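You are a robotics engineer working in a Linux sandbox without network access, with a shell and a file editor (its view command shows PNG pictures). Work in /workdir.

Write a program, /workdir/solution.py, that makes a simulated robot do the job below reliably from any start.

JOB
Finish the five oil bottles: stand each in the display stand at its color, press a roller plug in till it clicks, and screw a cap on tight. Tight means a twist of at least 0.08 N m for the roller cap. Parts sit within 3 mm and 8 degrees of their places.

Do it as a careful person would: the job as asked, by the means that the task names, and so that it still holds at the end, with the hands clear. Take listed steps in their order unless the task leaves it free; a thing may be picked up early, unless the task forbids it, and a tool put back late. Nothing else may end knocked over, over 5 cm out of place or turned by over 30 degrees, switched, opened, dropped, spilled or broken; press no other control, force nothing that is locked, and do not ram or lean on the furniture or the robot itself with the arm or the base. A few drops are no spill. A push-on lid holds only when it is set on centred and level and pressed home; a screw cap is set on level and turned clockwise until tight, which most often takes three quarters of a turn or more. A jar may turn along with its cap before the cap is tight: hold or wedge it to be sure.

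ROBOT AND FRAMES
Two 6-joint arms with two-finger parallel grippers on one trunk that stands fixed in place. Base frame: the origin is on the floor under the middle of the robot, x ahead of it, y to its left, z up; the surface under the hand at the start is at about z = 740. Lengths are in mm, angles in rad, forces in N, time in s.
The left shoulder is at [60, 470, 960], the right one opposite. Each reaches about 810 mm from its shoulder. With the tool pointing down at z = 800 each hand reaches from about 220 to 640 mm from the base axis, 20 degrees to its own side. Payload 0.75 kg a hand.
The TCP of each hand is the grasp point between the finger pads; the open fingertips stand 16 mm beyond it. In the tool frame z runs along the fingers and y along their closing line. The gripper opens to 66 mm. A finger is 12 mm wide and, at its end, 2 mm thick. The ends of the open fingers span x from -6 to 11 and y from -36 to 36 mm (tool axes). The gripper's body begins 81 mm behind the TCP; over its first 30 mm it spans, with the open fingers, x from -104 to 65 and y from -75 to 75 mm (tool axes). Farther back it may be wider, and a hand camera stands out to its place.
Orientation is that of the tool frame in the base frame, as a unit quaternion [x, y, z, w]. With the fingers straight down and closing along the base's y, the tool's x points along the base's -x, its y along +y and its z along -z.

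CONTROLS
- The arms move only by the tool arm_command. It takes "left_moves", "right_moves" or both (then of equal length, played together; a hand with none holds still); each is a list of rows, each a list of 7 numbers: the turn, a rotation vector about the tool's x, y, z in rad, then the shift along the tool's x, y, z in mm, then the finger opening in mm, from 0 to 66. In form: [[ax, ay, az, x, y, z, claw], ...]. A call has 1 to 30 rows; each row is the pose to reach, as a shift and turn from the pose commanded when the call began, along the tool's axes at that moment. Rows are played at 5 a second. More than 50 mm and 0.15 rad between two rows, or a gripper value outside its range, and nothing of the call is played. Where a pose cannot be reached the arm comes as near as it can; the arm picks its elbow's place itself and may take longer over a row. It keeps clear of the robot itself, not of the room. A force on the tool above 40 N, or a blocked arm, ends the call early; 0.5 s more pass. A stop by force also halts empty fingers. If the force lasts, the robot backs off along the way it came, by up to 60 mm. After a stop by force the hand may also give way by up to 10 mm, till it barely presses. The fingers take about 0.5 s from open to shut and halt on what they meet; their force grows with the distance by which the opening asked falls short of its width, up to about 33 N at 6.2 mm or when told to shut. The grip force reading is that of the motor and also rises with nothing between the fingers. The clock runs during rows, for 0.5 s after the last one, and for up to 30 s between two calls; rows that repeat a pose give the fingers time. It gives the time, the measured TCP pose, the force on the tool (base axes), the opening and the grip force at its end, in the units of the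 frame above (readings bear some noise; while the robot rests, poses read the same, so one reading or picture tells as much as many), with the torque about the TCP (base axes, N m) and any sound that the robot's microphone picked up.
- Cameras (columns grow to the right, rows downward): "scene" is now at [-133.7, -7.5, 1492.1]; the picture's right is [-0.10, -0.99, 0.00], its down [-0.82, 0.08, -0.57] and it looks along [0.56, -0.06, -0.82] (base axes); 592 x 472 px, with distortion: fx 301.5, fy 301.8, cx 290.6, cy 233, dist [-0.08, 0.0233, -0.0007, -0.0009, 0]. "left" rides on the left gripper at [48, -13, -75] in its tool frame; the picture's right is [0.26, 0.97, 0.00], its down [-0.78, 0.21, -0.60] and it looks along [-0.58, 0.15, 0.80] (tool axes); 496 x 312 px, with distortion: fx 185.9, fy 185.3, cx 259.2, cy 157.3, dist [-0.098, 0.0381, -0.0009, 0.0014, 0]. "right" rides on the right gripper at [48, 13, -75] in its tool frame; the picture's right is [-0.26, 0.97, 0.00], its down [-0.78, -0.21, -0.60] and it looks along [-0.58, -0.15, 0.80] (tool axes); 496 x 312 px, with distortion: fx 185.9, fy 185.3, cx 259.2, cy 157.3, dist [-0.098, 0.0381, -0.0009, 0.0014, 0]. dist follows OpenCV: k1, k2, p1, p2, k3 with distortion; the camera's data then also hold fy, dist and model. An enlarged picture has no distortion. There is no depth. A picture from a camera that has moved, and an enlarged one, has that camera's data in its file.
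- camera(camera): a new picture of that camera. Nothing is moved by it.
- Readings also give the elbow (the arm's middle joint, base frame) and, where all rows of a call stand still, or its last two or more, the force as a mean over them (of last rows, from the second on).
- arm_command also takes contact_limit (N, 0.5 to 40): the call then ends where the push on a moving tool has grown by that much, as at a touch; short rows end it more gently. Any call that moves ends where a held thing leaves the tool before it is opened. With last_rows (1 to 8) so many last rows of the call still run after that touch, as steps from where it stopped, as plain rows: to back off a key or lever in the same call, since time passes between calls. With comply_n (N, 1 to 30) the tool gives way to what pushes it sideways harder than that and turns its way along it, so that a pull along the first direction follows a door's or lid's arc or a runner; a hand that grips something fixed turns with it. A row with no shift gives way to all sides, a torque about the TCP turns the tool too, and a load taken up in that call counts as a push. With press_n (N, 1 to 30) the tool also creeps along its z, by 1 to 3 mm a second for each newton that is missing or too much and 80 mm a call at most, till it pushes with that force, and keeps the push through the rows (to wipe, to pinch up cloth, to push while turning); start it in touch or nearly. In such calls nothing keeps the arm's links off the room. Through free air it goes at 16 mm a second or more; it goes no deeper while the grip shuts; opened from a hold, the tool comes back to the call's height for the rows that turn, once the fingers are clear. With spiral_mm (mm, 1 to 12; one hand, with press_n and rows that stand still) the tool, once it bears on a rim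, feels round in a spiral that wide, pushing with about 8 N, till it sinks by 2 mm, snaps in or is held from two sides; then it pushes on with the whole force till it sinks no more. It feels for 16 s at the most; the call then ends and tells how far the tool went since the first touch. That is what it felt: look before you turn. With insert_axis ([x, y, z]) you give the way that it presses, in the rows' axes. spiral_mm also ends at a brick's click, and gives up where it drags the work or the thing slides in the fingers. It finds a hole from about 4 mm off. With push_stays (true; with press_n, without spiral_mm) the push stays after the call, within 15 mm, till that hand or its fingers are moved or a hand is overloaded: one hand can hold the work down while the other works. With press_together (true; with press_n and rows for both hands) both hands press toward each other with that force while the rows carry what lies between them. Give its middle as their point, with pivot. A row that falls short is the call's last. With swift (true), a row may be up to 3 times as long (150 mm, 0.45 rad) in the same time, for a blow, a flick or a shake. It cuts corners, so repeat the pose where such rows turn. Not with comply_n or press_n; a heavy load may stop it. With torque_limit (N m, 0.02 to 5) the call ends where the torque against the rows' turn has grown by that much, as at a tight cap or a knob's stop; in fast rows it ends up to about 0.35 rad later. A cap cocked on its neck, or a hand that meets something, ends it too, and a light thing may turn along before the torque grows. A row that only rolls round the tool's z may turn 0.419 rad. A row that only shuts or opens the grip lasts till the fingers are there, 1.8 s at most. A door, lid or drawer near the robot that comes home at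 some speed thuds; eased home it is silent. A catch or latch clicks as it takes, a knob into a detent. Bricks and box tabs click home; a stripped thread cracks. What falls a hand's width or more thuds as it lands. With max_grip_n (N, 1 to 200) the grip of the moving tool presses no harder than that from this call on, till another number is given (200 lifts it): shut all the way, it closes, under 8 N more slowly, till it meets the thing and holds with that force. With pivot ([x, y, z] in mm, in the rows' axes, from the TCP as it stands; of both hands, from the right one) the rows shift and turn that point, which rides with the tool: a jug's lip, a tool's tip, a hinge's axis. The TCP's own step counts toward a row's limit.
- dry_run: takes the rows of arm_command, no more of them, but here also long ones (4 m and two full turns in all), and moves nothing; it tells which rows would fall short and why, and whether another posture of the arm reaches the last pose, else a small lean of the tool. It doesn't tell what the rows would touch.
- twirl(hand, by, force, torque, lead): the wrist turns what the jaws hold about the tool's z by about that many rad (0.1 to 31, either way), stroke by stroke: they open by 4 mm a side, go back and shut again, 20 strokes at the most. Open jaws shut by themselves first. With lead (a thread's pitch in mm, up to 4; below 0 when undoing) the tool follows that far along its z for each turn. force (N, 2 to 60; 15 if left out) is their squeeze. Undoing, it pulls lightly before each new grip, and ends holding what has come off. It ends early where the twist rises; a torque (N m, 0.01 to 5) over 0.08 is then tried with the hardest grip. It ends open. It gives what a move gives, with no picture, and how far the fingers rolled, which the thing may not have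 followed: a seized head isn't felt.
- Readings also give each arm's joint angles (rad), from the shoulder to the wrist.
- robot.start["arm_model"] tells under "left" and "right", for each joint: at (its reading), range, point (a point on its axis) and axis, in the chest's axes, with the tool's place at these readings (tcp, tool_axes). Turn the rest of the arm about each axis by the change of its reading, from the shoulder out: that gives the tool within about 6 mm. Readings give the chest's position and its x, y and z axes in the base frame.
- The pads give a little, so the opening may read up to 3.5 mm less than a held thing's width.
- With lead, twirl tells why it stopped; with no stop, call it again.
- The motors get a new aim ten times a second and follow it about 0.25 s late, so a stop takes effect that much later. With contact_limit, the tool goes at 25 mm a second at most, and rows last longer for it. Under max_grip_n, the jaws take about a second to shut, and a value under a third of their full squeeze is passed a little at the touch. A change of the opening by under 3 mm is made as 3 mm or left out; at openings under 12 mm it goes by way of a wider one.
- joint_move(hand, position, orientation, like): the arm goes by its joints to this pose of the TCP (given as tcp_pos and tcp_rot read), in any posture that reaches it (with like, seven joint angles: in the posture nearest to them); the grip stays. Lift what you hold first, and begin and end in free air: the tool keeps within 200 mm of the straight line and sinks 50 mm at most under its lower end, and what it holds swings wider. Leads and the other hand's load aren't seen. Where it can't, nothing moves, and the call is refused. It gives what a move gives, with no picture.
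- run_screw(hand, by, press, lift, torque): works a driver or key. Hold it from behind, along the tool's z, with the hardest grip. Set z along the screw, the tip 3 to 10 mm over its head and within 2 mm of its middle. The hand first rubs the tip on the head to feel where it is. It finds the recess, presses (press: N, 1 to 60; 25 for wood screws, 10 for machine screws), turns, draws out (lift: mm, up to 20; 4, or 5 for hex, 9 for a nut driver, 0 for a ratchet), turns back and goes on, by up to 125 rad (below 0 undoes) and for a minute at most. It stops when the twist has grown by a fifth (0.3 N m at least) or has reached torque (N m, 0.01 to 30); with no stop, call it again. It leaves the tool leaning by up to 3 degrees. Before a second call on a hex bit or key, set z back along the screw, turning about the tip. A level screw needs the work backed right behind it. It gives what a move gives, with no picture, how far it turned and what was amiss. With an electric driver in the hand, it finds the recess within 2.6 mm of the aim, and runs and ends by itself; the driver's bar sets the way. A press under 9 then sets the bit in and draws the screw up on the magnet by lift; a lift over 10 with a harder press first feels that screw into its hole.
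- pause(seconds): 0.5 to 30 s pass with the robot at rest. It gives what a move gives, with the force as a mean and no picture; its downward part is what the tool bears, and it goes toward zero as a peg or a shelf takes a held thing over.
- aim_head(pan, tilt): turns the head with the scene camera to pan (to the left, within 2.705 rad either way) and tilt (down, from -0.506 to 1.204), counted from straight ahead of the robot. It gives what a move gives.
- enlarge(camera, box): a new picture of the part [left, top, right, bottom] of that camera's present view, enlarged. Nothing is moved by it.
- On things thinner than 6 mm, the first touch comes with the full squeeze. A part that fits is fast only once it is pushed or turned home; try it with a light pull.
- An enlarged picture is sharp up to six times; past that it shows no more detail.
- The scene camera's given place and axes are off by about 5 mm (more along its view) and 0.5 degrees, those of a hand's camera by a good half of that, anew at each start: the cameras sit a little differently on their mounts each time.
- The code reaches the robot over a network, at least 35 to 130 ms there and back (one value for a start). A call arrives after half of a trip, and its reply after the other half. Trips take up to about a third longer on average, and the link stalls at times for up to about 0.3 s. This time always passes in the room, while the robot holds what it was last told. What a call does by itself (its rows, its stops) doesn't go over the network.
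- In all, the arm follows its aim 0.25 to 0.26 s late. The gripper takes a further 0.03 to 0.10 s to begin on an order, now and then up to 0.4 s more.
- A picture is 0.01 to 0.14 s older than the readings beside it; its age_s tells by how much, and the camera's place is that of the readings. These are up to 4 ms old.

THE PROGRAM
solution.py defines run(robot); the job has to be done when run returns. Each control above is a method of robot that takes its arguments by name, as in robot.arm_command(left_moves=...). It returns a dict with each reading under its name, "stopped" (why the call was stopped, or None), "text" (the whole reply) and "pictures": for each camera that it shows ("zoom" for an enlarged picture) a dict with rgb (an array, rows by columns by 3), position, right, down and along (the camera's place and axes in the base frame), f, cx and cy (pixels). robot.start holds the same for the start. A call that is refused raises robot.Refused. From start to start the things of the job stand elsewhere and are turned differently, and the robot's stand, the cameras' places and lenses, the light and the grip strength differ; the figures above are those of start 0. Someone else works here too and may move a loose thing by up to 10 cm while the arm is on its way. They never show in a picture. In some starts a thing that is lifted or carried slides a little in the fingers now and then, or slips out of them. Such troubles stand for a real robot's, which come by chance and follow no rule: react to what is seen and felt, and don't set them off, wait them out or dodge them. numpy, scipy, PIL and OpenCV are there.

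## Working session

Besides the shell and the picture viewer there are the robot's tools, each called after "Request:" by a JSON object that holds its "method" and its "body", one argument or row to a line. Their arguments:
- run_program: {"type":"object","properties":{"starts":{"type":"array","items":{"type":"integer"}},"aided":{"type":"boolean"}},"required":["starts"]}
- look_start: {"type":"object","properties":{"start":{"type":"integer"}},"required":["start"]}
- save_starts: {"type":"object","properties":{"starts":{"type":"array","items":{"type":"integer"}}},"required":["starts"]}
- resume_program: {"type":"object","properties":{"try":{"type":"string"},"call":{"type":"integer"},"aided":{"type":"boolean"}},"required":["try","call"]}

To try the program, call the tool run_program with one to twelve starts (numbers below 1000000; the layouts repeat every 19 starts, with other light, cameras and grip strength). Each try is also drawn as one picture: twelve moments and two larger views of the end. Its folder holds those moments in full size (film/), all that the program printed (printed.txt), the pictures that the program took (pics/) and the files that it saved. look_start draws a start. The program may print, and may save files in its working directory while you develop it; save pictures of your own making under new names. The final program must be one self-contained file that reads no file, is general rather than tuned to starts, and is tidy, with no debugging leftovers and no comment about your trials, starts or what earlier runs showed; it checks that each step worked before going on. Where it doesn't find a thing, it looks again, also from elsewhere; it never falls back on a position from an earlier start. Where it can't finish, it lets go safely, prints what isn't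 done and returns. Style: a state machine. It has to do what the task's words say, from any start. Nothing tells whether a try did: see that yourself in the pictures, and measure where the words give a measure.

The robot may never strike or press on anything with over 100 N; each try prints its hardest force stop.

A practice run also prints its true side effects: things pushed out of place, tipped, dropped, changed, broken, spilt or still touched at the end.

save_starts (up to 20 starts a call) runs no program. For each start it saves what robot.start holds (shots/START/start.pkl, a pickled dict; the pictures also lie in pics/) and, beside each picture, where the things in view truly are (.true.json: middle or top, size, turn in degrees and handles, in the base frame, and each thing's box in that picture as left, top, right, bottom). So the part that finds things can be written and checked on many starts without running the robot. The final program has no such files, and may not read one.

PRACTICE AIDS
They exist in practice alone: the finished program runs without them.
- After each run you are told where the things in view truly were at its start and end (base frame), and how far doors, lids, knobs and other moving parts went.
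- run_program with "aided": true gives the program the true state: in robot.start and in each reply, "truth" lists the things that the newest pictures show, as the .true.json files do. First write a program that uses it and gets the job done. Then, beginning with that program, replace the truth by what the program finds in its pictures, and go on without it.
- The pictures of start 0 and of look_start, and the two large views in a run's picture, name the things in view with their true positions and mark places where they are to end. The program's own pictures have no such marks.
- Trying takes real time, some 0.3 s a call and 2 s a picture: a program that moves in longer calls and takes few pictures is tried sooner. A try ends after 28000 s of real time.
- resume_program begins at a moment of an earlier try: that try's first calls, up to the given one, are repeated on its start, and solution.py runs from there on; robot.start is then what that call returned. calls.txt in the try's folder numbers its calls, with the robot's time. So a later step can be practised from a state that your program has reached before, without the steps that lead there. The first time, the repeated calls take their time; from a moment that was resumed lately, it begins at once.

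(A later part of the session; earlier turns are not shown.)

```bash
cd /workdir && cat $(ls -d runs/* | tail -1)/out.txt | cut -c1-230
```

```text
line [-0.5 -0.9 -0.8] [2.9, 3.5, 3.9] 
f 0 lim 0.03 turned -29.8 [ 0.9  0.2  0.5] [0.13, -0.19, -0.01] [0.23, -0.09, 0.08] None
f 0 lim 0.06 turned -29.8 [ 0.1  0.6  0.7] [0.2, -0.16, -0.02] [0.21, -0.1, 0.1] None
f 0 lim 0.1 turned -30.0 [ 0.2  0.5  0.4] [0.21, -0.17, -0.04] [0.19, -0.1, 0.06] None
f 0 lim 0.15 turned -29.8 [-0.1  0.2  0.1] [0.17, -0.13, -0.08] [0.18, -0.1, 0.09] None
f 4 lim 0.03 turned -29.9 [-0.3  0.0 -0.7] [-0.05, 0.08, 0.03] [0.11, 0.0, 0.1] None
f 4 lim 0.06 turned -29.9 [ 0.3 -0.0 -0.8] [-0.11, 0.11, 0.08] [0.14, -0.05, 0.08] None
f 4 lim 0.1 turned -29.7 [-0.0  0.4 -0.2] [-0.19, 0.19, 0.04] [0.25, -0.1, 0.07] None
f 4 lim 0.15 turned -29.8 [ 0.8  0.4 -0.1] [-0.15, 0.18, 0.06] [0.14, -0.02, 0.07] None
f 10 lim 0.03 turned -29.9 [ 1.6  0.0 -1.0] [0.21, -0.1, -0.04] [0.31, -0.14, 0.08] None
f 10 lim 0.06 turned -29.7 [ 0.9  0.1 -0.7] [0.34, -0.23, -0.08] [0.25, -0.1, 0.08] None
f 10 lim 0.1 turned -29.8 [ 0.7  1.1 -0.7] [0.17, -0.01, 0.03] [0.19, 0.01, 0.09] None
f 10 lim 0.15 turned -29.6 [ 0.8  0.7 -1.0] [0.03, 0.13, 0.04] [0.24, -0.14, 0.09] None
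f 16 lim 0.06 turned -29.7 [ 0.5  0.6 -0.8] [0.18, -0.27, -0.08] [0.38, -0.21, 0.13] None
f 16 lim 0.1 turned -29.7 [ 0.1  1.2 -1.1] [0.01, -0.11, 0.03] [0.21, -0.16, 0.12] None
f 16 lim 0.15 turned -29.6 [ 0.4  0.6 -1.1] [-0.06, 0.04, 0.09] [0.33, -0.21, 0.07] None
f 16 lim 0.2 turned -29.6 [-0.4  0.9 -1.0] [-0.1, 0.07, 0.07] [0.33, -0.15, 0.14] None
    [('mint blend', [498.0, 39.0, 791.0], 0.0, 0), ('roller cap', [498.0, 39.0, 829.0], -84.0, 0), ('display st', [490.0, -8.0, 763.0], -91.0, 0)]
```

```bash
cd /workdir && ls -la . src dev runs | head -100 && cat src/10_base.py src/20_kin.py
```

```text
.:
total 152
drwxr-xr-x  8 agent agent   4096 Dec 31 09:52 .
drwxr-xr-x 22 root  root    4096 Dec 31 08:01 ..
-rwxr-xr-x  1 agent agent    101 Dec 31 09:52 build_exp.sh
drwxr-xr-x  2 agent agent   4096 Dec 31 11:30 dev
-rw-r--r--  1 agent agent    584 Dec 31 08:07 dump.py
-rw-r--r--  1 agent agent    746 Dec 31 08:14 mont.py
drwxr-xr-x  2 agent agent   4096 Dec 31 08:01 pics
drwxr-xr-x 27 agent agent   4096 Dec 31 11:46 runs
drwxr-xr-x 21 agent agent   4096 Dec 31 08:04 shots
-rwxr-xr-x  1 agent agent    155 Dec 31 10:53 show.sh
-rw-r--r--  1 agent agent 103863 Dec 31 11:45 solution.py
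drwxr-xr-x  2 agent agent   4096 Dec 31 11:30 src
drwxr-xr-x  3 agent agent   4096 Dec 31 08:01 start0

dev:
total 160
drwxr-xr-x 2 agent agent  4096 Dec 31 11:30 .
drwxr-xr-x 8 agent agent  4096 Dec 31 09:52 ..
-rw-r--r-- 1 agent agent  1211 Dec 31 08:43 a_loc.py
-rw-r--r-- 1 agent agent  1644 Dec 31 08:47 b_bundle.py
-rw-r--r-- 1 agent agent  1502 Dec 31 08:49 c_err.py
-rw-r--r-- 1 agent agent 72536 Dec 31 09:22 cal1.py
-rw-r--r-- 1 agent agent  2037 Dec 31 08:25 e1.py
-rw-r--r-- 1 agent agent   631 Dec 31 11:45 e10.py
-rw-r--r-- 1 agent agent  1927 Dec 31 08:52 e2.py
-rw-r--r-- 1 agent agent  1856 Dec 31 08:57 e3.py
-rw-r--r-- 1 agent agent   522 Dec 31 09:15 e4.py
-rw-r--r-- 1 agent agent  1483 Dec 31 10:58 e5.py
-rw-r--r-- 1 agent agent   972 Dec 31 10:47 e6.py
-rw-r--r-- 1 agent agent  1462 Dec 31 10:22 e7.py
-rw-r--r-- 1 agent agent   541 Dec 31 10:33 e8.py
-rw-r--r-- 1 agent agent  1688 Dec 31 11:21 e9.py
-rw-r--r-- 1 agent agent  1093 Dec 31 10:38 env.py
-rw-r--r-- 1 agent agent  3798 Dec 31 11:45 exp.py
-rw-r--r-- 1 agent agent  1177 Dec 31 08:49 kin0.py
-rw-r--r-- 1 agent agent  1957 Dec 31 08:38 lib0.py
-rw-r--r-- 1 agent agent   864 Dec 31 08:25 log.py
-rw-r--r-- 1 agent agent  4887 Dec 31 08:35 track0.py

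runs:
total 108
drwxr-xr-x 27 agent agent 4096 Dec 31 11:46 .
drwxr-xr-x  8 agent agent 4096 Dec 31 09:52 ..
drwxr-xr-x  3 agent agent 4096 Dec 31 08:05 002_start1
drwxr-xr-x  4 agent agent 4096 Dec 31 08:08 003_start1
drwxr-xr-x  4 agent agent 4096 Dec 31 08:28 004_start1
drwxr-xr-x  4 agent agent 4096 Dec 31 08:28 004_start20
drwxr-xr-x  4 agent agent 4096 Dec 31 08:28 004_start3
drwxr-xr-x  4 agent agent 4096 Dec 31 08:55 005_start1
drwxr-xr-x  4 agent agent 4096 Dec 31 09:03 006_start1
drwxr-xr-x  4 agent agent 4096 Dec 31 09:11 007_start1
drwxr-xr-x  4 agent agent 4096 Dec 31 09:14 008_start1
drwxr-xr-x  4 agent agent 4096 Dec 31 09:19 009_start1
drwxr-xr-x  3 agent agent 4096 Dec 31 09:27 010_start1
drwxr-xr-x  4 agent agent 4096 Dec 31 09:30 011_start1
drwxr-xr-x  4 agent agent 4096 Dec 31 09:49 012_start1
drwxr-xr-x  4 agent agent 4096 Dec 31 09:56 013_start1
drwxr-xr-x  4 agent agent 4096 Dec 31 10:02 014_start1
drwxr-xr-x  4 agent agent 4096 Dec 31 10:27 015_start1
drwxr-xr-x  4 agent agent 4096 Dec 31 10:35 016_start1
drwxr-xr-x  4 agent agent 4096 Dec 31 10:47 017_start1
drwxr-xr-x  4 agent agent 4096 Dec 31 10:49 018_start1
drwxr-xr-x  4 agent agent 4096 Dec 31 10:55 019_start1
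drwxr-xr-x  4 agent agent 4096 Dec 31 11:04 020_start1
drwxr-xr-x  4 agent agent 4096 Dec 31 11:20 021_start1
drwxr-xr-x  4 agent agent 4096 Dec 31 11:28 022_start1
drwxr-xr-x  4 agent agent 4096 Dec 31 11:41 023_start1
drwxr-xr-x  4 agent agent 4096 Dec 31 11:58 024_start1

src:
total 40
drwxr-xr-x 2 agent agent  4096 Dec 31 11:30 .
drwxr-xr-x 8 agent agent  4096 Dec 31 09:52 ..
-rw-r--r-- 1 agent agent  2196 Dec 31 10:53 10_base.py
-rw-r--r-- 1 agent agent  3476 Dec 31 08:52 20_kin.py
-rw-r--r-- 1 agent agent  3307 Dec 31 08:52 30_view.py
-rw-r--r-- 1 agent agent  5494 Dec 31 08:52 40_board.py
-rw-r--r-- 1 agent agent 11561 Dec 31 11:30 50_arm.py
"""Finish five roller bottles: stand them at their colours, plug them, cap them.

Lengths are in mm, angles in rad, poses are 4 x 4 matrices in the base frame.
"""
import itertools

import cv2
import numpy as np
from scipy.spatial.transform import Rotation

UP = np.array([0.0, 0.0, 1.0])
DEG = np.pi / 180
inv = np.linalg.inv
norm = np.linalg.norm


# ---------------------------------------------------------------- geometry

def pose(rotation=None, position=None):
    out = np.eye(4)
    if rotation is not None:
        out[:3, :3] = rotation
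    if position is not None:
        out[:3, 3] = position
    return out


def to_pose(twist):
    return pose(Rotation.from_rotvec(twist[:3]).as_matrix(), twist[3:6])


def to_twist(frame):
    return np.r_[Rotation.from_matrix(frame[:3, :3]).as_rotvec(), frame[:3, 3]]


def shifted(frame, shift):
    out = frame.copy()
    out[..., :3, 3] += shift
    return out


def apply(frame, points):
    return np.asarray(points, float) @ frame[:3, :3].T + frame[:3, 3]


def unit(vector):
    return vector / np.maximum(norm(vector, axis=-1, keepdims=True), 1e-9)


def wrap(angle):
    return (angle + np.pi) % (2 * np.pi) - np.pi


def turn(axis, angle):
    """Rotation matrices about the coordinate axis 0, 1 or 2."""
    angle = np.asarray(angle, float)
    i, j = (axis + 1) % 3, (axis + 2) % 3
    out = np.zeros(angle.shape + (3, 3))
    out[..., axis, axis] = 1
    out[..., i, i] = out[..., j, j] = np.cos(angle)
    out[..., j, i] = np.sin(angle)
    out[..., i, j] = -np.sin(angle)
    return out


def about(point, rotation):
    """The motion that turns about a point."""
    return pose(rotation, point - rotation @ point)


def stages(start, end, length, angle):
    """Evenly spaced poses after start up to end, at most so far apart."""
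    twist = to_twist(inv(start) @ end)
    count = int(max(norm(twist[3:]) / length, norm(twist[:3]) / angle)) + 1
    return [start @ to_pose(twist * (k + 1) / count) for k in range(count)]


def jacobian(function, x, steps):
    value = function(x)
    columns = [(function(x + step * axis) - value) / step for step, axis in zip(steps, np.eye(len(x)))]
    return value, np.stack(columns, -1)


# -------------------------------------------------------------- kinematics

class Kinematics:
    """Waist, shoulder, elbow and a spherical wrist."""

    UPPER_ARM = np.array([60.0, 0.0, 300.0])
    FOREARM = 300.0
    HAND = 199.5

    def __init__(self, model, chest):
        self.shoulder = np.add(chest, model["point"][1])
        self.sense = np.sign(model["axis"][0][2])
        self.low, self.high = np.delete(np.array(model["range"]), 2, 0).T

    def chain(self, q):
        """The tool's pose, and a point and the axis of each joint."""
        waist = turn(2, self.sense * q[0])
        upper = waist @ turn(1, q[1])
        fore = upper @ turn(1, q[2])
        rolled = fore @ turn(2, self.sense * q[3])
        tool = rolled @ turn(1, q[4]) @ turn(2, self.sense * q[5])
        elbow = self.shoulder + upper @ self.UPPER_ARM
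        wrist = elbow + fore[:, 2] * self.FOREARM
        points = np.array([self.shoulder, self.shoulder, elbow, wrist, wrist, wrist])
        axes = np.array([UP * self.sense, waist[:, 1], waist[:, 1],
                         fore[:, 2] * self.sense, rolled[:, 1], tool[:, 2] * self.sense])
        return pose(tool, wrist + tool[:, 2] * self.HAND), points, axes

    def forward(self, q):
        return self.chain(q)[0]

    def levers(self, q, point):
        """Joint torques in N m for each newton of a force at the point."""
        _, points, axes = self.chain(q)
        return np.cross(axes, point - points) / 1000

    def weight(self, q):
        """Joint torques in N m from the arm's own weight."""
        tool, points, axes = self.chain(q)
        links = ((1, 8.8, 0.3 * points[1] + 0.7 * points[2]), (2, 6.9, (points[2] + points[3]) / 2),
                 (5, 8.8, points[3] + 90 * tool[:3, 2]))
        return sum(-load * np.cross(axes, centre - points)[:, 2] * (np.arange(6) <= last)
                   for last, load, centre in links) / 1000

    def solve(self, frames):
        """Both wrist postures for each pose, and the reach left over."""
        wrist = frames[..., :3, 3] - self.HAND * frames[..., :3, 2] - self.shoulder
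        upper, span = norm(self.UPPER_ARM), norm(wrist, axis=-1)
        bend = np.arccos(np.clip((span ** 2 - upper ** 2 - self.FOREARM ** 2) / (2 * upper * self.FOREARM), -1, 1))
        crank = np.arctan2(self.UPPER_ARM[0], self.UPPER_ARM[2])
        waist = np.arctan2(wrist[..., 1], wrist[..., 0])
        shoulder = (np.arccos(wrist[..., 2] / span) - crank
                    - np.arctan2(self.FOREARM * np.sin(bend), upper + self.FOREARM * np.cos(bend)))
        elbow = bend + crank
        rest = np.swapaxes(turn(2, waist) @ turn(1, shoulder + elbow), -1, -2) @ frames[..., :3, :3]
        roll = np.arctan2(rest[..., 1, 2], rest[..., 0, 2])
        pitch = np.arccos(np.clip(rest[..., 2, 2], -1, 1))
        spin = np.arctan2(rest[..., 2, 1], -rest[..., 2, 0])
        postures = [np.stack([self.sense * waist, shoulder, elbow, self.sense * wrap(roll + flip),
                              sign * pitch, self.sense * wrap(spin + flip)], -1)
                    for sign, flip in ((1, 0), (-1, np.pi))]
        return np.stack(postures, -2), upper + self.FOREARM - span

    def nearest(self, frame, like):
        postures, _ = self.solve(frame)
        return postures[np.argmin(abs(postures - like).sum(1))]

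    def slack(self, q):
        """How far the nearest joint is from the end of its range."""
        return np.minimum(q - self.low, self.high - q).min(-1)
```

```bash
cd /workdir && cat src/30_view.py src/40_board.py
```

```text
# ---------------------------------------------------------------- pictures

class View:
    """A picture with its lens and the camera's pose."""

    def __init__(self, picture):
        self.image = np.asarray(picture["rgb"], np.float32)
        self.size = np.array(self.image.shape[1::-1])
        self.focal = np.array([picture["f"], picture.get("fy", picture["f"])])
        self.middle = np.array([picture["cx"], picture["cy"]])
        self.dist = picture.get("dist")
        u, _, vt = np.linalg.svd(np.array([picture["right"], picture["down"], picture["along"]]).T)
        self.given = pose(u @ vt, picture["position"])
        self.pose = self.given
        self.hidden = np.zeros(self.image.shape[:2], np.uint8)

    def lens(self, local):
        depth = np.maximum(local[..., 2], 1e-3)
        x, y = local[..., 0] / depth, local[..., 1] / depth
        if self.dist is not None:
            k1, k2, p1, p2, k3 = self.dist
            r2 = np.minimum(x * x + y * y, 4.0)
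            gain = 1 + r2 * (k1 + r2 * (k2 + r2 * k3))
            x, y = np.clip(x, -20, 20), np.clip(y, -20, 20)
            x, y = (x * gain + 2 * p1 * x * y + p2 * (r2 + 2 * x * x),
                    y * gain + 2 * p2 * x * y + p1 * (r2 + 2 * y * y))
        return np.stack([x, y], -1) * self.focal + self.middle

    def project(self, points):
        return self.lens(apply(inv(self.pose), points))

    def on_plane(self, pixels, height):
        """Where the rays of these pixels meet a level plane."""
        flat = (np.asarray(pixels, float) - self.middle) / self.focal
        if self.dist is not None:
            flat = cv2.undistortPoints(flat.reshape(-1, 1, 2), np.eye(3), np.array(self.dist, float)).reshape(flat.shape)
        rays = np.concatenate([flat, np.ones(flat.shape[:-1] + (1,))], -1) @ self.pose[:3, :3].T
        return self.pose[:3, 3] + rays * (height - self.pose[2, 3]) / rays[..., 2:]

    def lookup(self, table, pixels):
        index = np.clip(np.rint(pixels), 0, self.size - 1).astype(int)
        return table[index[..., 1], index[..., 0]]

    def shows(self, pixels, border=3):
        inside = ((pixels > border) & (pixels < self.size - 1 - border)).all(-1)
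        return inside & (self.lookup(self.hidden, pixels) == 0)

    def sample(self, pixels, image=None):
        grid = np.asarray(pixels, np.float32)
        return cv2.remap(self.image if image is None else image, grid[..., 0], grid[..., 1],
                         cv2.INTER_CUBIC, borderMode=cv2.BORDER_REPLICATE)

    def edges(self, pixels, normals, reach, image=None):
        """Offset along each normal to the clearest edge nearby, and its contrast."""
        steps = np.arange(-reach - 1, reach + 1.01, 0.5)
        profile = self.sample(pixels[:, None] + steps[None, :, None] * normals[:, None], image)
        slope = norm(profile[:, 2:] - profile[:, :-2], axis=2)
        peak = (slope[:, 1:-1] >= slope[:, 2:]) & (slope[:, 1:-1] > slope[:, :-2])
        score = np.where(peak, slope[:, 1:-1], 0) * np.exp(-0.5 * (steps[2:-2] / reach) ** 2)
        best, rows = score.argmax(1), np.arange(len(score))
        a, b, c = slope[rows, best], slope[rows, best + 1], slope[rows, best + 2]
        return steps[best + 2] + np.clip(0.25 * (a - c) / np.minimum(a - 2 * b + c, -1e-6), -0.5, 0.5), score.max(1)


# ------------------------------------------------------ board, stand, racks

class Block:
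    """A wooden block with a row of five holes, in the board's frame (z = 0 on its top)."""

    def __init__(self, centre, half, top, row, pitch, radius, floor):
        self.centre, self.half, self.top = np.array(centre, float), np.array(half, float), top
        self.radius, self.floor = radius, floor
        self.holes = np.array([[row, centre[1] + k * pitch, floor] for k in range(-2, 3)], float)


BOARD_HALF = np.array([140.0, 320.0])
BOARD_THICK = 9.0
STAND = Block((45, 0), (36, 122), 28.0, 53, 47, 10.4, 6.0)
BOTTLE_RACK = Block((-70, 179), (21, 121), 15.5, -70, 48, 10.7, 4.0)
PLUG_RACK = Block((-85, -180), (15, 110.5), 11.5, -85, 45, 5.5, 4.0)
BLOCKS = (STAND, BOTTLE_RACK, PLUG_RACK)
PATCH_ROW, PATCH_HALF = 24.0, (8.7, 16.5)


def board_outline():
    """Points on the edges of the board and its blocks: place, tangent, whether a side lies below."""
    points, tangents, brinks = [], [], []

    def rectangle(centre, half, height, step, brink):
        corners = np.c_[np.add(centre, np.multiply(half, [[-1, -1], [1, -1], [1, 1], [-1, 1]])), [height] * 4]
        for a, b in zip(corners, np.roll(corners, -1, 0)):
            count = int(norm(b - a) / step)
            points.extend(a + (b - a) * (np.arange(count)[:, None] + 0.5) / count)
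            tangents.extend([unit(b - a)] * count)
            brinks.extend([brink] * count)

    rectangle((0, 0), BOARD_HALF, 0, 7, True)
    ring = turn(2, np.arange(16) * np.pi / 8)
    for block in BLOCKS:
        rectangle(block.centre, block.half, block.top, 5.5, True)
        for x, y, _ in block.holes:
            points.extend([x, y, block.top] + block.radius * ring[:, :, 0])
            tangents.extend(ring[:, :, 1])
            brinks.extend([False] * len(ring))
    for _, y, _ in STAND.holes:
        rectangle((PATCH_ROW, y), PATCH_HALF, STAND.top, 4, False)
    return np.array(points), np.array(tangents), np.array(brinks)


class Board:
    """The bottling board, which is also the landmark that every camera is measured against."""

    def __init__(self, frame):
        self.frame = frame
        self.height = frame[2, 3]
        points, tangents, self.brinks = board_outline()
        self.points, self.tangents = apply(frame, points), tangents @ frame[:3, :3].T

    def holes(self, block):
        return apply(self.frame, block.holes)

    def visible(self, view, camera):
        local = apply(inv(camera), self.points)
        pixels = view.lens(local)
        along = unit(view.lens(local + 0.2 * self.tangents @ camera[:3, :3]) - pixels)
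        side_shows = ((camera[:3, 3] - self.points) * np.cross(self.tangents, UP)).sum(1) > 0
        keep = (local[:, 2] > 15) & view.shows(pixels) & ~(self.brinks & side_shows)
        return self.points[keep], pixels[keep], np.c_[along[:, 1], -along[:, 0]][keep]

    def guesses(self, view, span, pivot):
        """Camera poses, turned by up to span, under which the outline best meets the picture's edges."""
        points, _, normals = self.visible(view, view.pose)
        smooth = np.log(cv2.GaussianBlur(view.image, (0, 0), 1.5) + 25)
        gx, gy = cv2.Sobel(smooth, -1, 1, 0) / 8, cv2.Sobel(smooth, -1, 0, 1) / 8
        xx, yy, xy = (gx * gx).sum(2), (gy * gy).sum(2), (gx * gy).sum(2)
        field = np.dstack([xx - yy, 2 * xy]) / (xx + yy + 0.012 ** 2)[..., None]
        field[view.hidden > 0] = field[[0, -1]] = field[:, [0, -1]] = 0
        wanted = np.c_[normals[:, 0] ** 2 - normals[:, 1] ** 2, 2 * normals.prod(1)][::2]
        steps = np.linspace(-span, span, 27)
        turns = np.stack(np.meshgrid(steps, steps, steps[1::2]), -1).reshape(-1, 3)
        matrices, centre = Rotation.from_rotvec(turns).as_matrix(), pivot * UP
        local = apply(inv(view.pose), points[::2]) - centre
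        score = np.concatenate([(view.lookup(field, view.lens(local @ batch + centre)) * wanted).sum((1, 2))
                                for batch in np.array_split(matrices, 20)])
        for _ in range(6):
            best = score.argmax()
            yield view.pose @ about(centre, matrices[best])
            score[norm(turns - turns[best], axis=1) < span / 3.5] = -np.inf

    def fit(self, view, guess, spread, reaches=(7, 5, 3, 2, 2)):
        """The camera's pose from the outline: pose, information from the picture, matches, their share."""
        twist, prior = np.zeros(6), inv(spread)
        for reach in reaches:
            points, pixels, normals = self.visible(view, guess @ to_pose(twist))
            total = len(points)
            if total < 20:
                return guess, np.zeros((6, 6)), 0, 0.0
            offsets, contrast = view.edges(pixels, normals, reach)
            found = pixels + offsets[:, None] * normals
            scale = reach / 6

            def miss(x):
                return ((view.lens(apply(inv(guess @ to_pose(x)), points)) - found) * normals).sum(1)

            for power in (1, 1, 2, 2):
                error, slope = jacobian(miss, twist, [1e-4] * 3 + [0.01] * 3)
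                weight = (contrast > 9) / (1 + (error / scale) ** 2) ** power / (5 * scale ** 2)
                information = slope.T @ (slope * weight[:, None])
                twist = twist - np.linalg.solve(information + prior, slope.T @ (weight * error) + prior @ twist)
        matches = int(((abs(miss(twist)) < 0.6) & (contrast > 9)).sum())
        return guess @ to_pose(twist), information, matches, matches / total
```

```bash
cd /workdir && cat src/50_arm.py
```

```text
# -------------------------------------------------------------------- arms

class Trouble(Exception):
    """A step did not work; the state machine decides how to go on."""


class Calibration:
    """Where a hand truly is, learnt from its camera's views of the board.

    The unknowns are six joint offsets, the camera's seat on the hand, the shoulder's
    place and how far each joint bends under weight. What the newest view leaves over
    is put down to play in the joints and holds until the arm next travels.
    """

    SPREAD = np.r_[np.array([1.5, 1.5, 1.5, 3, 3, 3]) * DEG, [0.3 * DEG] * 3, [2.0] * 3, [5.0] * 3,
                   np.array([0.01, 0.08, 0.25, 0.5, 0.5, 0.01]) * DEG]
    PLAY = np.array([0.08, 0.05, 0.07, 0.25, 0.15, 0.2]) * DEG
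    STEPS = SPREAD * 1e-3

    def __init__(self, kinematics, mount):
        self.kin, self.nominal_mount = kinematics, mount
        self.values, self.spread = np.zeros(len(self.SPREAD)), np.diag(self.SPREAD ** 2)
        self.play = np.zeros(6)
        self.sightings = []

    def bend(self, q, values):
        return values[:6] + values[15:] * self.kin.weight(q)

    def mount(self, values=None):
        return self.nominal_mount @ to_pose((self.values if values is None else values)[6:12])

    def tool(self, q, values=None, play=None):
        values = self.values if values is None else values
        play = self.play if play is None else play
        return shifted(self.kin.forward(q + self.bend(q, values) + play), values[12:15])

    def joints(self, frame, like):
        """The joint readings at which the tool truly has this pose."""
        true = self.kin.nearest(shifted(frame, -self.values[12:15]), like + self.values[:6])
        return true - self.bend(true - self.values[:6], self.values) - self.play

    def linearise(self, q, camera):
        def miss(x):
            return to_twist(inv(camera) @ self.tool(q, x[6:], x[:6]) @ self.mount(x[6:]))

        error, slope = jacobian(miss, np.r_[np.zeros(6), self.values], np.r_[[1e-5] * 6, self.STEPS])
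        return error, slope[:, 6:], slope[:, :6] * self.PLAY

    def camera_spread(self, q):
        _, slope, play = self.linearise(q, self.tool(q) @ self.mount())
        return slope @ self.spread @ slope.T + play @ play.T + np.diag([0.001 ** 2] * 3 + [0.2 ** 2] * 3)

    def learn(self, q, camera, information):
        noise = inv(information + np.diag([1.0] * 3 + [1e-4] * 3)) + np.diag([0.0007 ** 2] * 3 + [0.12 ** 2] * 3)
        self.sightings.append({"q": q, "camera": camera, "noise": noise})
        for _ in range(4):
            normal, pull = np.diag(self.SPREAD ** -2.0), self.values / self.SPREAD ** 2
            for seen in self.sightings:
                if "at" not in seen or abs(self.values - seen["at"])[:6].max() > 0.2 * DEG:
                    seen["at"], seen["model"] = self.values, self.linearise(seen["q"], seen["camera"])
                error, slope, play = seen["model"]
                error = error + slope @ (self.values - seen["at"])
                weight = inv(seen["noise"] + play @ play.T)
                trust = 1 / (1 + error @ weight @ error / 20) if "used" in seen else 1.0
                seen["used"] = True
                normal, pull = normal + trust * slope.T @ weight @ slope, pull + trust * slope.T @ weight @ error
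            self.values, self.spread = self.values - np.linalg.solve(normal, pull), inv(normal)
        error, _, play = self.linearise(q, camera)
        self.play = -self.PLAY * (play.T @ np.linalg.solve(noise + play @ play.T, error))


class Arm:
    """One arm, moved by true poses, with its joints' friction and softness allowed for."""

    # A joint rests anywhere between a low and a high lag behind its command (rad, and rad for each N m of weight).
    LOW_LAG = np.array([[-2.5, -3.4, 2.2, -2.8, -2.5, -3.0], [0, 1.15, -1.36, 11, 7, 0]]) / 1000
    HIGH_LAG = np.array([[2.5, 10.8, 3.4, 2.8, 3.0, 3.0], [0, 4.21, 3.16, 11, 7, 0]]) / 1000
    SAG = np.array([0, 2.55, 1.2, 11, 7, 0]) / 1000
    STIFFNESS = np.array([170.0, 200, 400, 75, 140, 20])

    def __init__(self, robot, side):
        self.robot, self.side = robot, side
        self.kin = Kinematics(robot.start["arm_model"][side], robot.start["chest position"])
        self.read(robot.start)
        self.commanded, self.claw = self.reading, self.opening
        self.cal = Calibration(self.kin, inv(self.reading) @ View(robot.camera(camera=side)["pictures"][side]).given)

    def read(self, reply):
        side = self.side
        self.reply = reply
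        self.reading = pose(Rotation.from_quat(reply[side + "_tcp_rot"]).as_matrix(), reply[side + "_tcp_pos"])
        self.q = self.polish(np.delete(reply[side + "_joint angles"], 2), self.reading)
        self.opening = reply[side + "_opening"]

    def polish(self, q, reading):
        """Joint angles near q that agree with the finer pose reading."""
        frame, points, axes = self.kin.chain(q)
        slope = np.c_[axes * 100, np.cross(axes, frame[:3, 3] - points)].T
        error = np.r_[100 * to_twist(reading @ inv(frame))[:3], reading[:3, 3] - frame[:3, 3]]
        return q + np.linalg.solve(slope.T @ slope + 900 * np.eye(6), slope.T @ error)

    @property
    def tool(self):
        return self.cal.tool(self.q)

    def rest(self, q):
        """The command under which the joints stay at q."""
        return q - self.SAG * self.kin.weight(q)

    def lags(self, q):
        weight = self.kin.weight(q)
        return self.LOW_LAG[0] + self.LOW_LAG[1] * weight, self.HIGH_LAG[0] + self.HIGH_LAG[1] * weight

    def lead(self, q, heading):
        """The command that draws each joint to q from the side given by its heading (-1 to 1)."""
        low, high = self.lags(q)
        rest = self.rest(q)
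        return rest + abs(heading) * (q - np.where(heading > 0, low, high) - rest)

    def travel(self, frame, like):
        """Go through free air by the joints."""
        self.cal.play = np.zeros(6)
        q = self.cal.joints(frame, like)
        aim = self.lead(q, np.clip((q - self.q) / 0.01, -1, 1))
        target = self.kin.forward(aim)
        try:
            reply = self.robot.joint_move(hand=self.side, position=target[:3, 3].tolist(),
                                          orientation=Rotation.from_matrix(target[:3, :3]).as_quat().tolist(),
                                          like=np.insert(aim, 2, 0).tolist())
        except self.robot.Refused as refusal:
            raise Trouble(f"a move was refused: {refusal}") from None
        self.finish(reply, target)

    def play(self, aims, claw=None, **options):
        """Play joint commands as rows."""
        self.claw = self.claw if claw is None else float(claw)
        path = [self.commanded]
        for aim in aims:
            start, end = path[-1], self.kin.forward(aim)
            path.extend(stages(start, end, 45, 0.14))
        for first in range(1, len(path), 30):
            frames = path[first:first + 30]
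            rows = [[*to_twist(inv(self.commanded) @ frame).tolist(), self.claw] for frame in frames]
            try:
                reply = self.robot.arm_command(**{self.side + "_moves": rows}, **options)
            except self.robot.Refused as refusal:
                raise Trouble(f"a move was refused: {refusal}") from None
            self.finish(reply, frames[-1])

    def finish(self, reply, target):
        self.read(reply)
        self.commanded = self.reading if reply["stopped"] else target
        if reply["stopped"]:
            raise Trouble(f"the {self.side} arm stopped: {reply['stopped']}")

    def aims(self, frames, hold=3):
        """Joint commands that lead the tool through these poses, each joint ahead by its friction."""
        path = [self.q]
        for frame in frames:
            path.append(self.cal.joints(frame, path[-1]))
        aims, heading = [], np.zeros(6)
        for before, q in zip(path, path[1:]):
            heading = np.clip(heading + (q - before) / 0.0004, -1, 1)
            aims.append(self.lead(q, heading))
        return aims + aims[-1:] * hold

    def line(self, frame, speed=50.0, claw=None, start=None):
        """Go straight to a pose, at a speed in mm a second."""
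        start = self.tool if start is None else start
        self.play(self.aims(stages(start, frame, 0.2 * speed, 0.08)), claw)

    def shift(self, shift, rows=3, claw=None, **options):
        """Move the command without turning it: turns are only followed in coarse steps."""
        self.claw = self.claw if claw is None else float(claw)
        local = np.round(self.commanded[:3, :3].T @ shift, 1)
        reply = self.robot.arm_command(**{self.side + "_moves": [[0, 0, 0, *local.tolist(), self.claw]] * rows}, **options)
        self.finish(reply, self.commanded @ pose(None, local))

    def step(self, frame):
        goal = self.cal.joints(frame, self.q)
        self.play([self.lead(goal, np.clip((goal - self.q) / 0.0008, -1, 1))] * 3)

    def settle(self, frame, within=0.8, tries=4):
        for _ in range(tries):
            if norm(self.tool[:3, 3] - frame[:3, 3]) < within:
                return
            self.step(frame)

    def fingers(self, opening, **options):
        self.shift(np.zeros(3), 3, opening, **options)

    def picture(self, box=None):
        """A picture from this hand's camera, whole or enlarged, with the best known pose."""
        if box is None:
            view = View(self.robot.camera(camera=self.side)["pictures"][self.side])
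        else:
            view = View(self.robot.enlarge(camera=self.side, box=box)["pictures"]["zoom"])
        self.reading = view.given @ inv(self.cal.nominal_mount)
        self.q = self.polish(self.q, self.reading)
        view.pose = self.tool @ self.cal.mount()
        for finger in finger_hulls(self.opening):
            hide(view, apply(self.tool, finger), 0.012 * view.focal[0])
        return view

    def locate(self, board):
        """Measure the hand's pose against the board."""
        view = self.picture()
        spread = self.cal.camera_spread(self.q)
        unsure = np.sqrt(np.trace(spread[:3, :3]))
        guesses = board.guesses(view, min(3 * unsure, 11 * DEG), 60) if unsure > 0.7 * DEG else [view.pose]
        camera, information, matches, share = max((board.fit(view, guess, 4 * spread) for guess in guesses),
                                                  key=lambda fit: fit[2])
        if matches > 60 and share > 0.5:
            self.cal.learn(self.q, camera, information)
            view.pose = self.tool @ self.cal.mount()
        view.matches, view.share = matches, share
        return view


FINGER_SECTIONS = ((16.0, -3.0, 8.0, 2.0), (-40.0, -21.0, 29.0, 22.0), (-62.0, -29.0, 27.0, 27.0))


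def finger_hulls(opening):
    """Points along the edges of the two wedge-shaped fingers, in the tool frame."""
    corners = np.array([[[x, opening / 2 + y, z] for x in (back, front) for y in (0, thick)]
                        for z, back, front, thick in FINGER_SECTIONS])
    points = np.concatenate([np.linspace(a, b, 8).reshape(-1, 3) for a, b in zip(corners, corners[1:])])
    return points, points * [1, -1, 1]


def hide(view, points, margin):
    """Mark what lies behind a convex body as not to be seen."""
    local = apply(inv(view.pose), points)
    local = local[local[:, 2] > 5]
    if len(local) > 2:
        hull = cv2.convexHull(np.clip(view.lens(local), -9000, 9000).astype(np.int32))
        cv2.fillConvexPoly(view.hidden, hull, 1)
        cv2.polylines(view.hidden, [hull], True, 1, max(1, int(2 * margin)))
```

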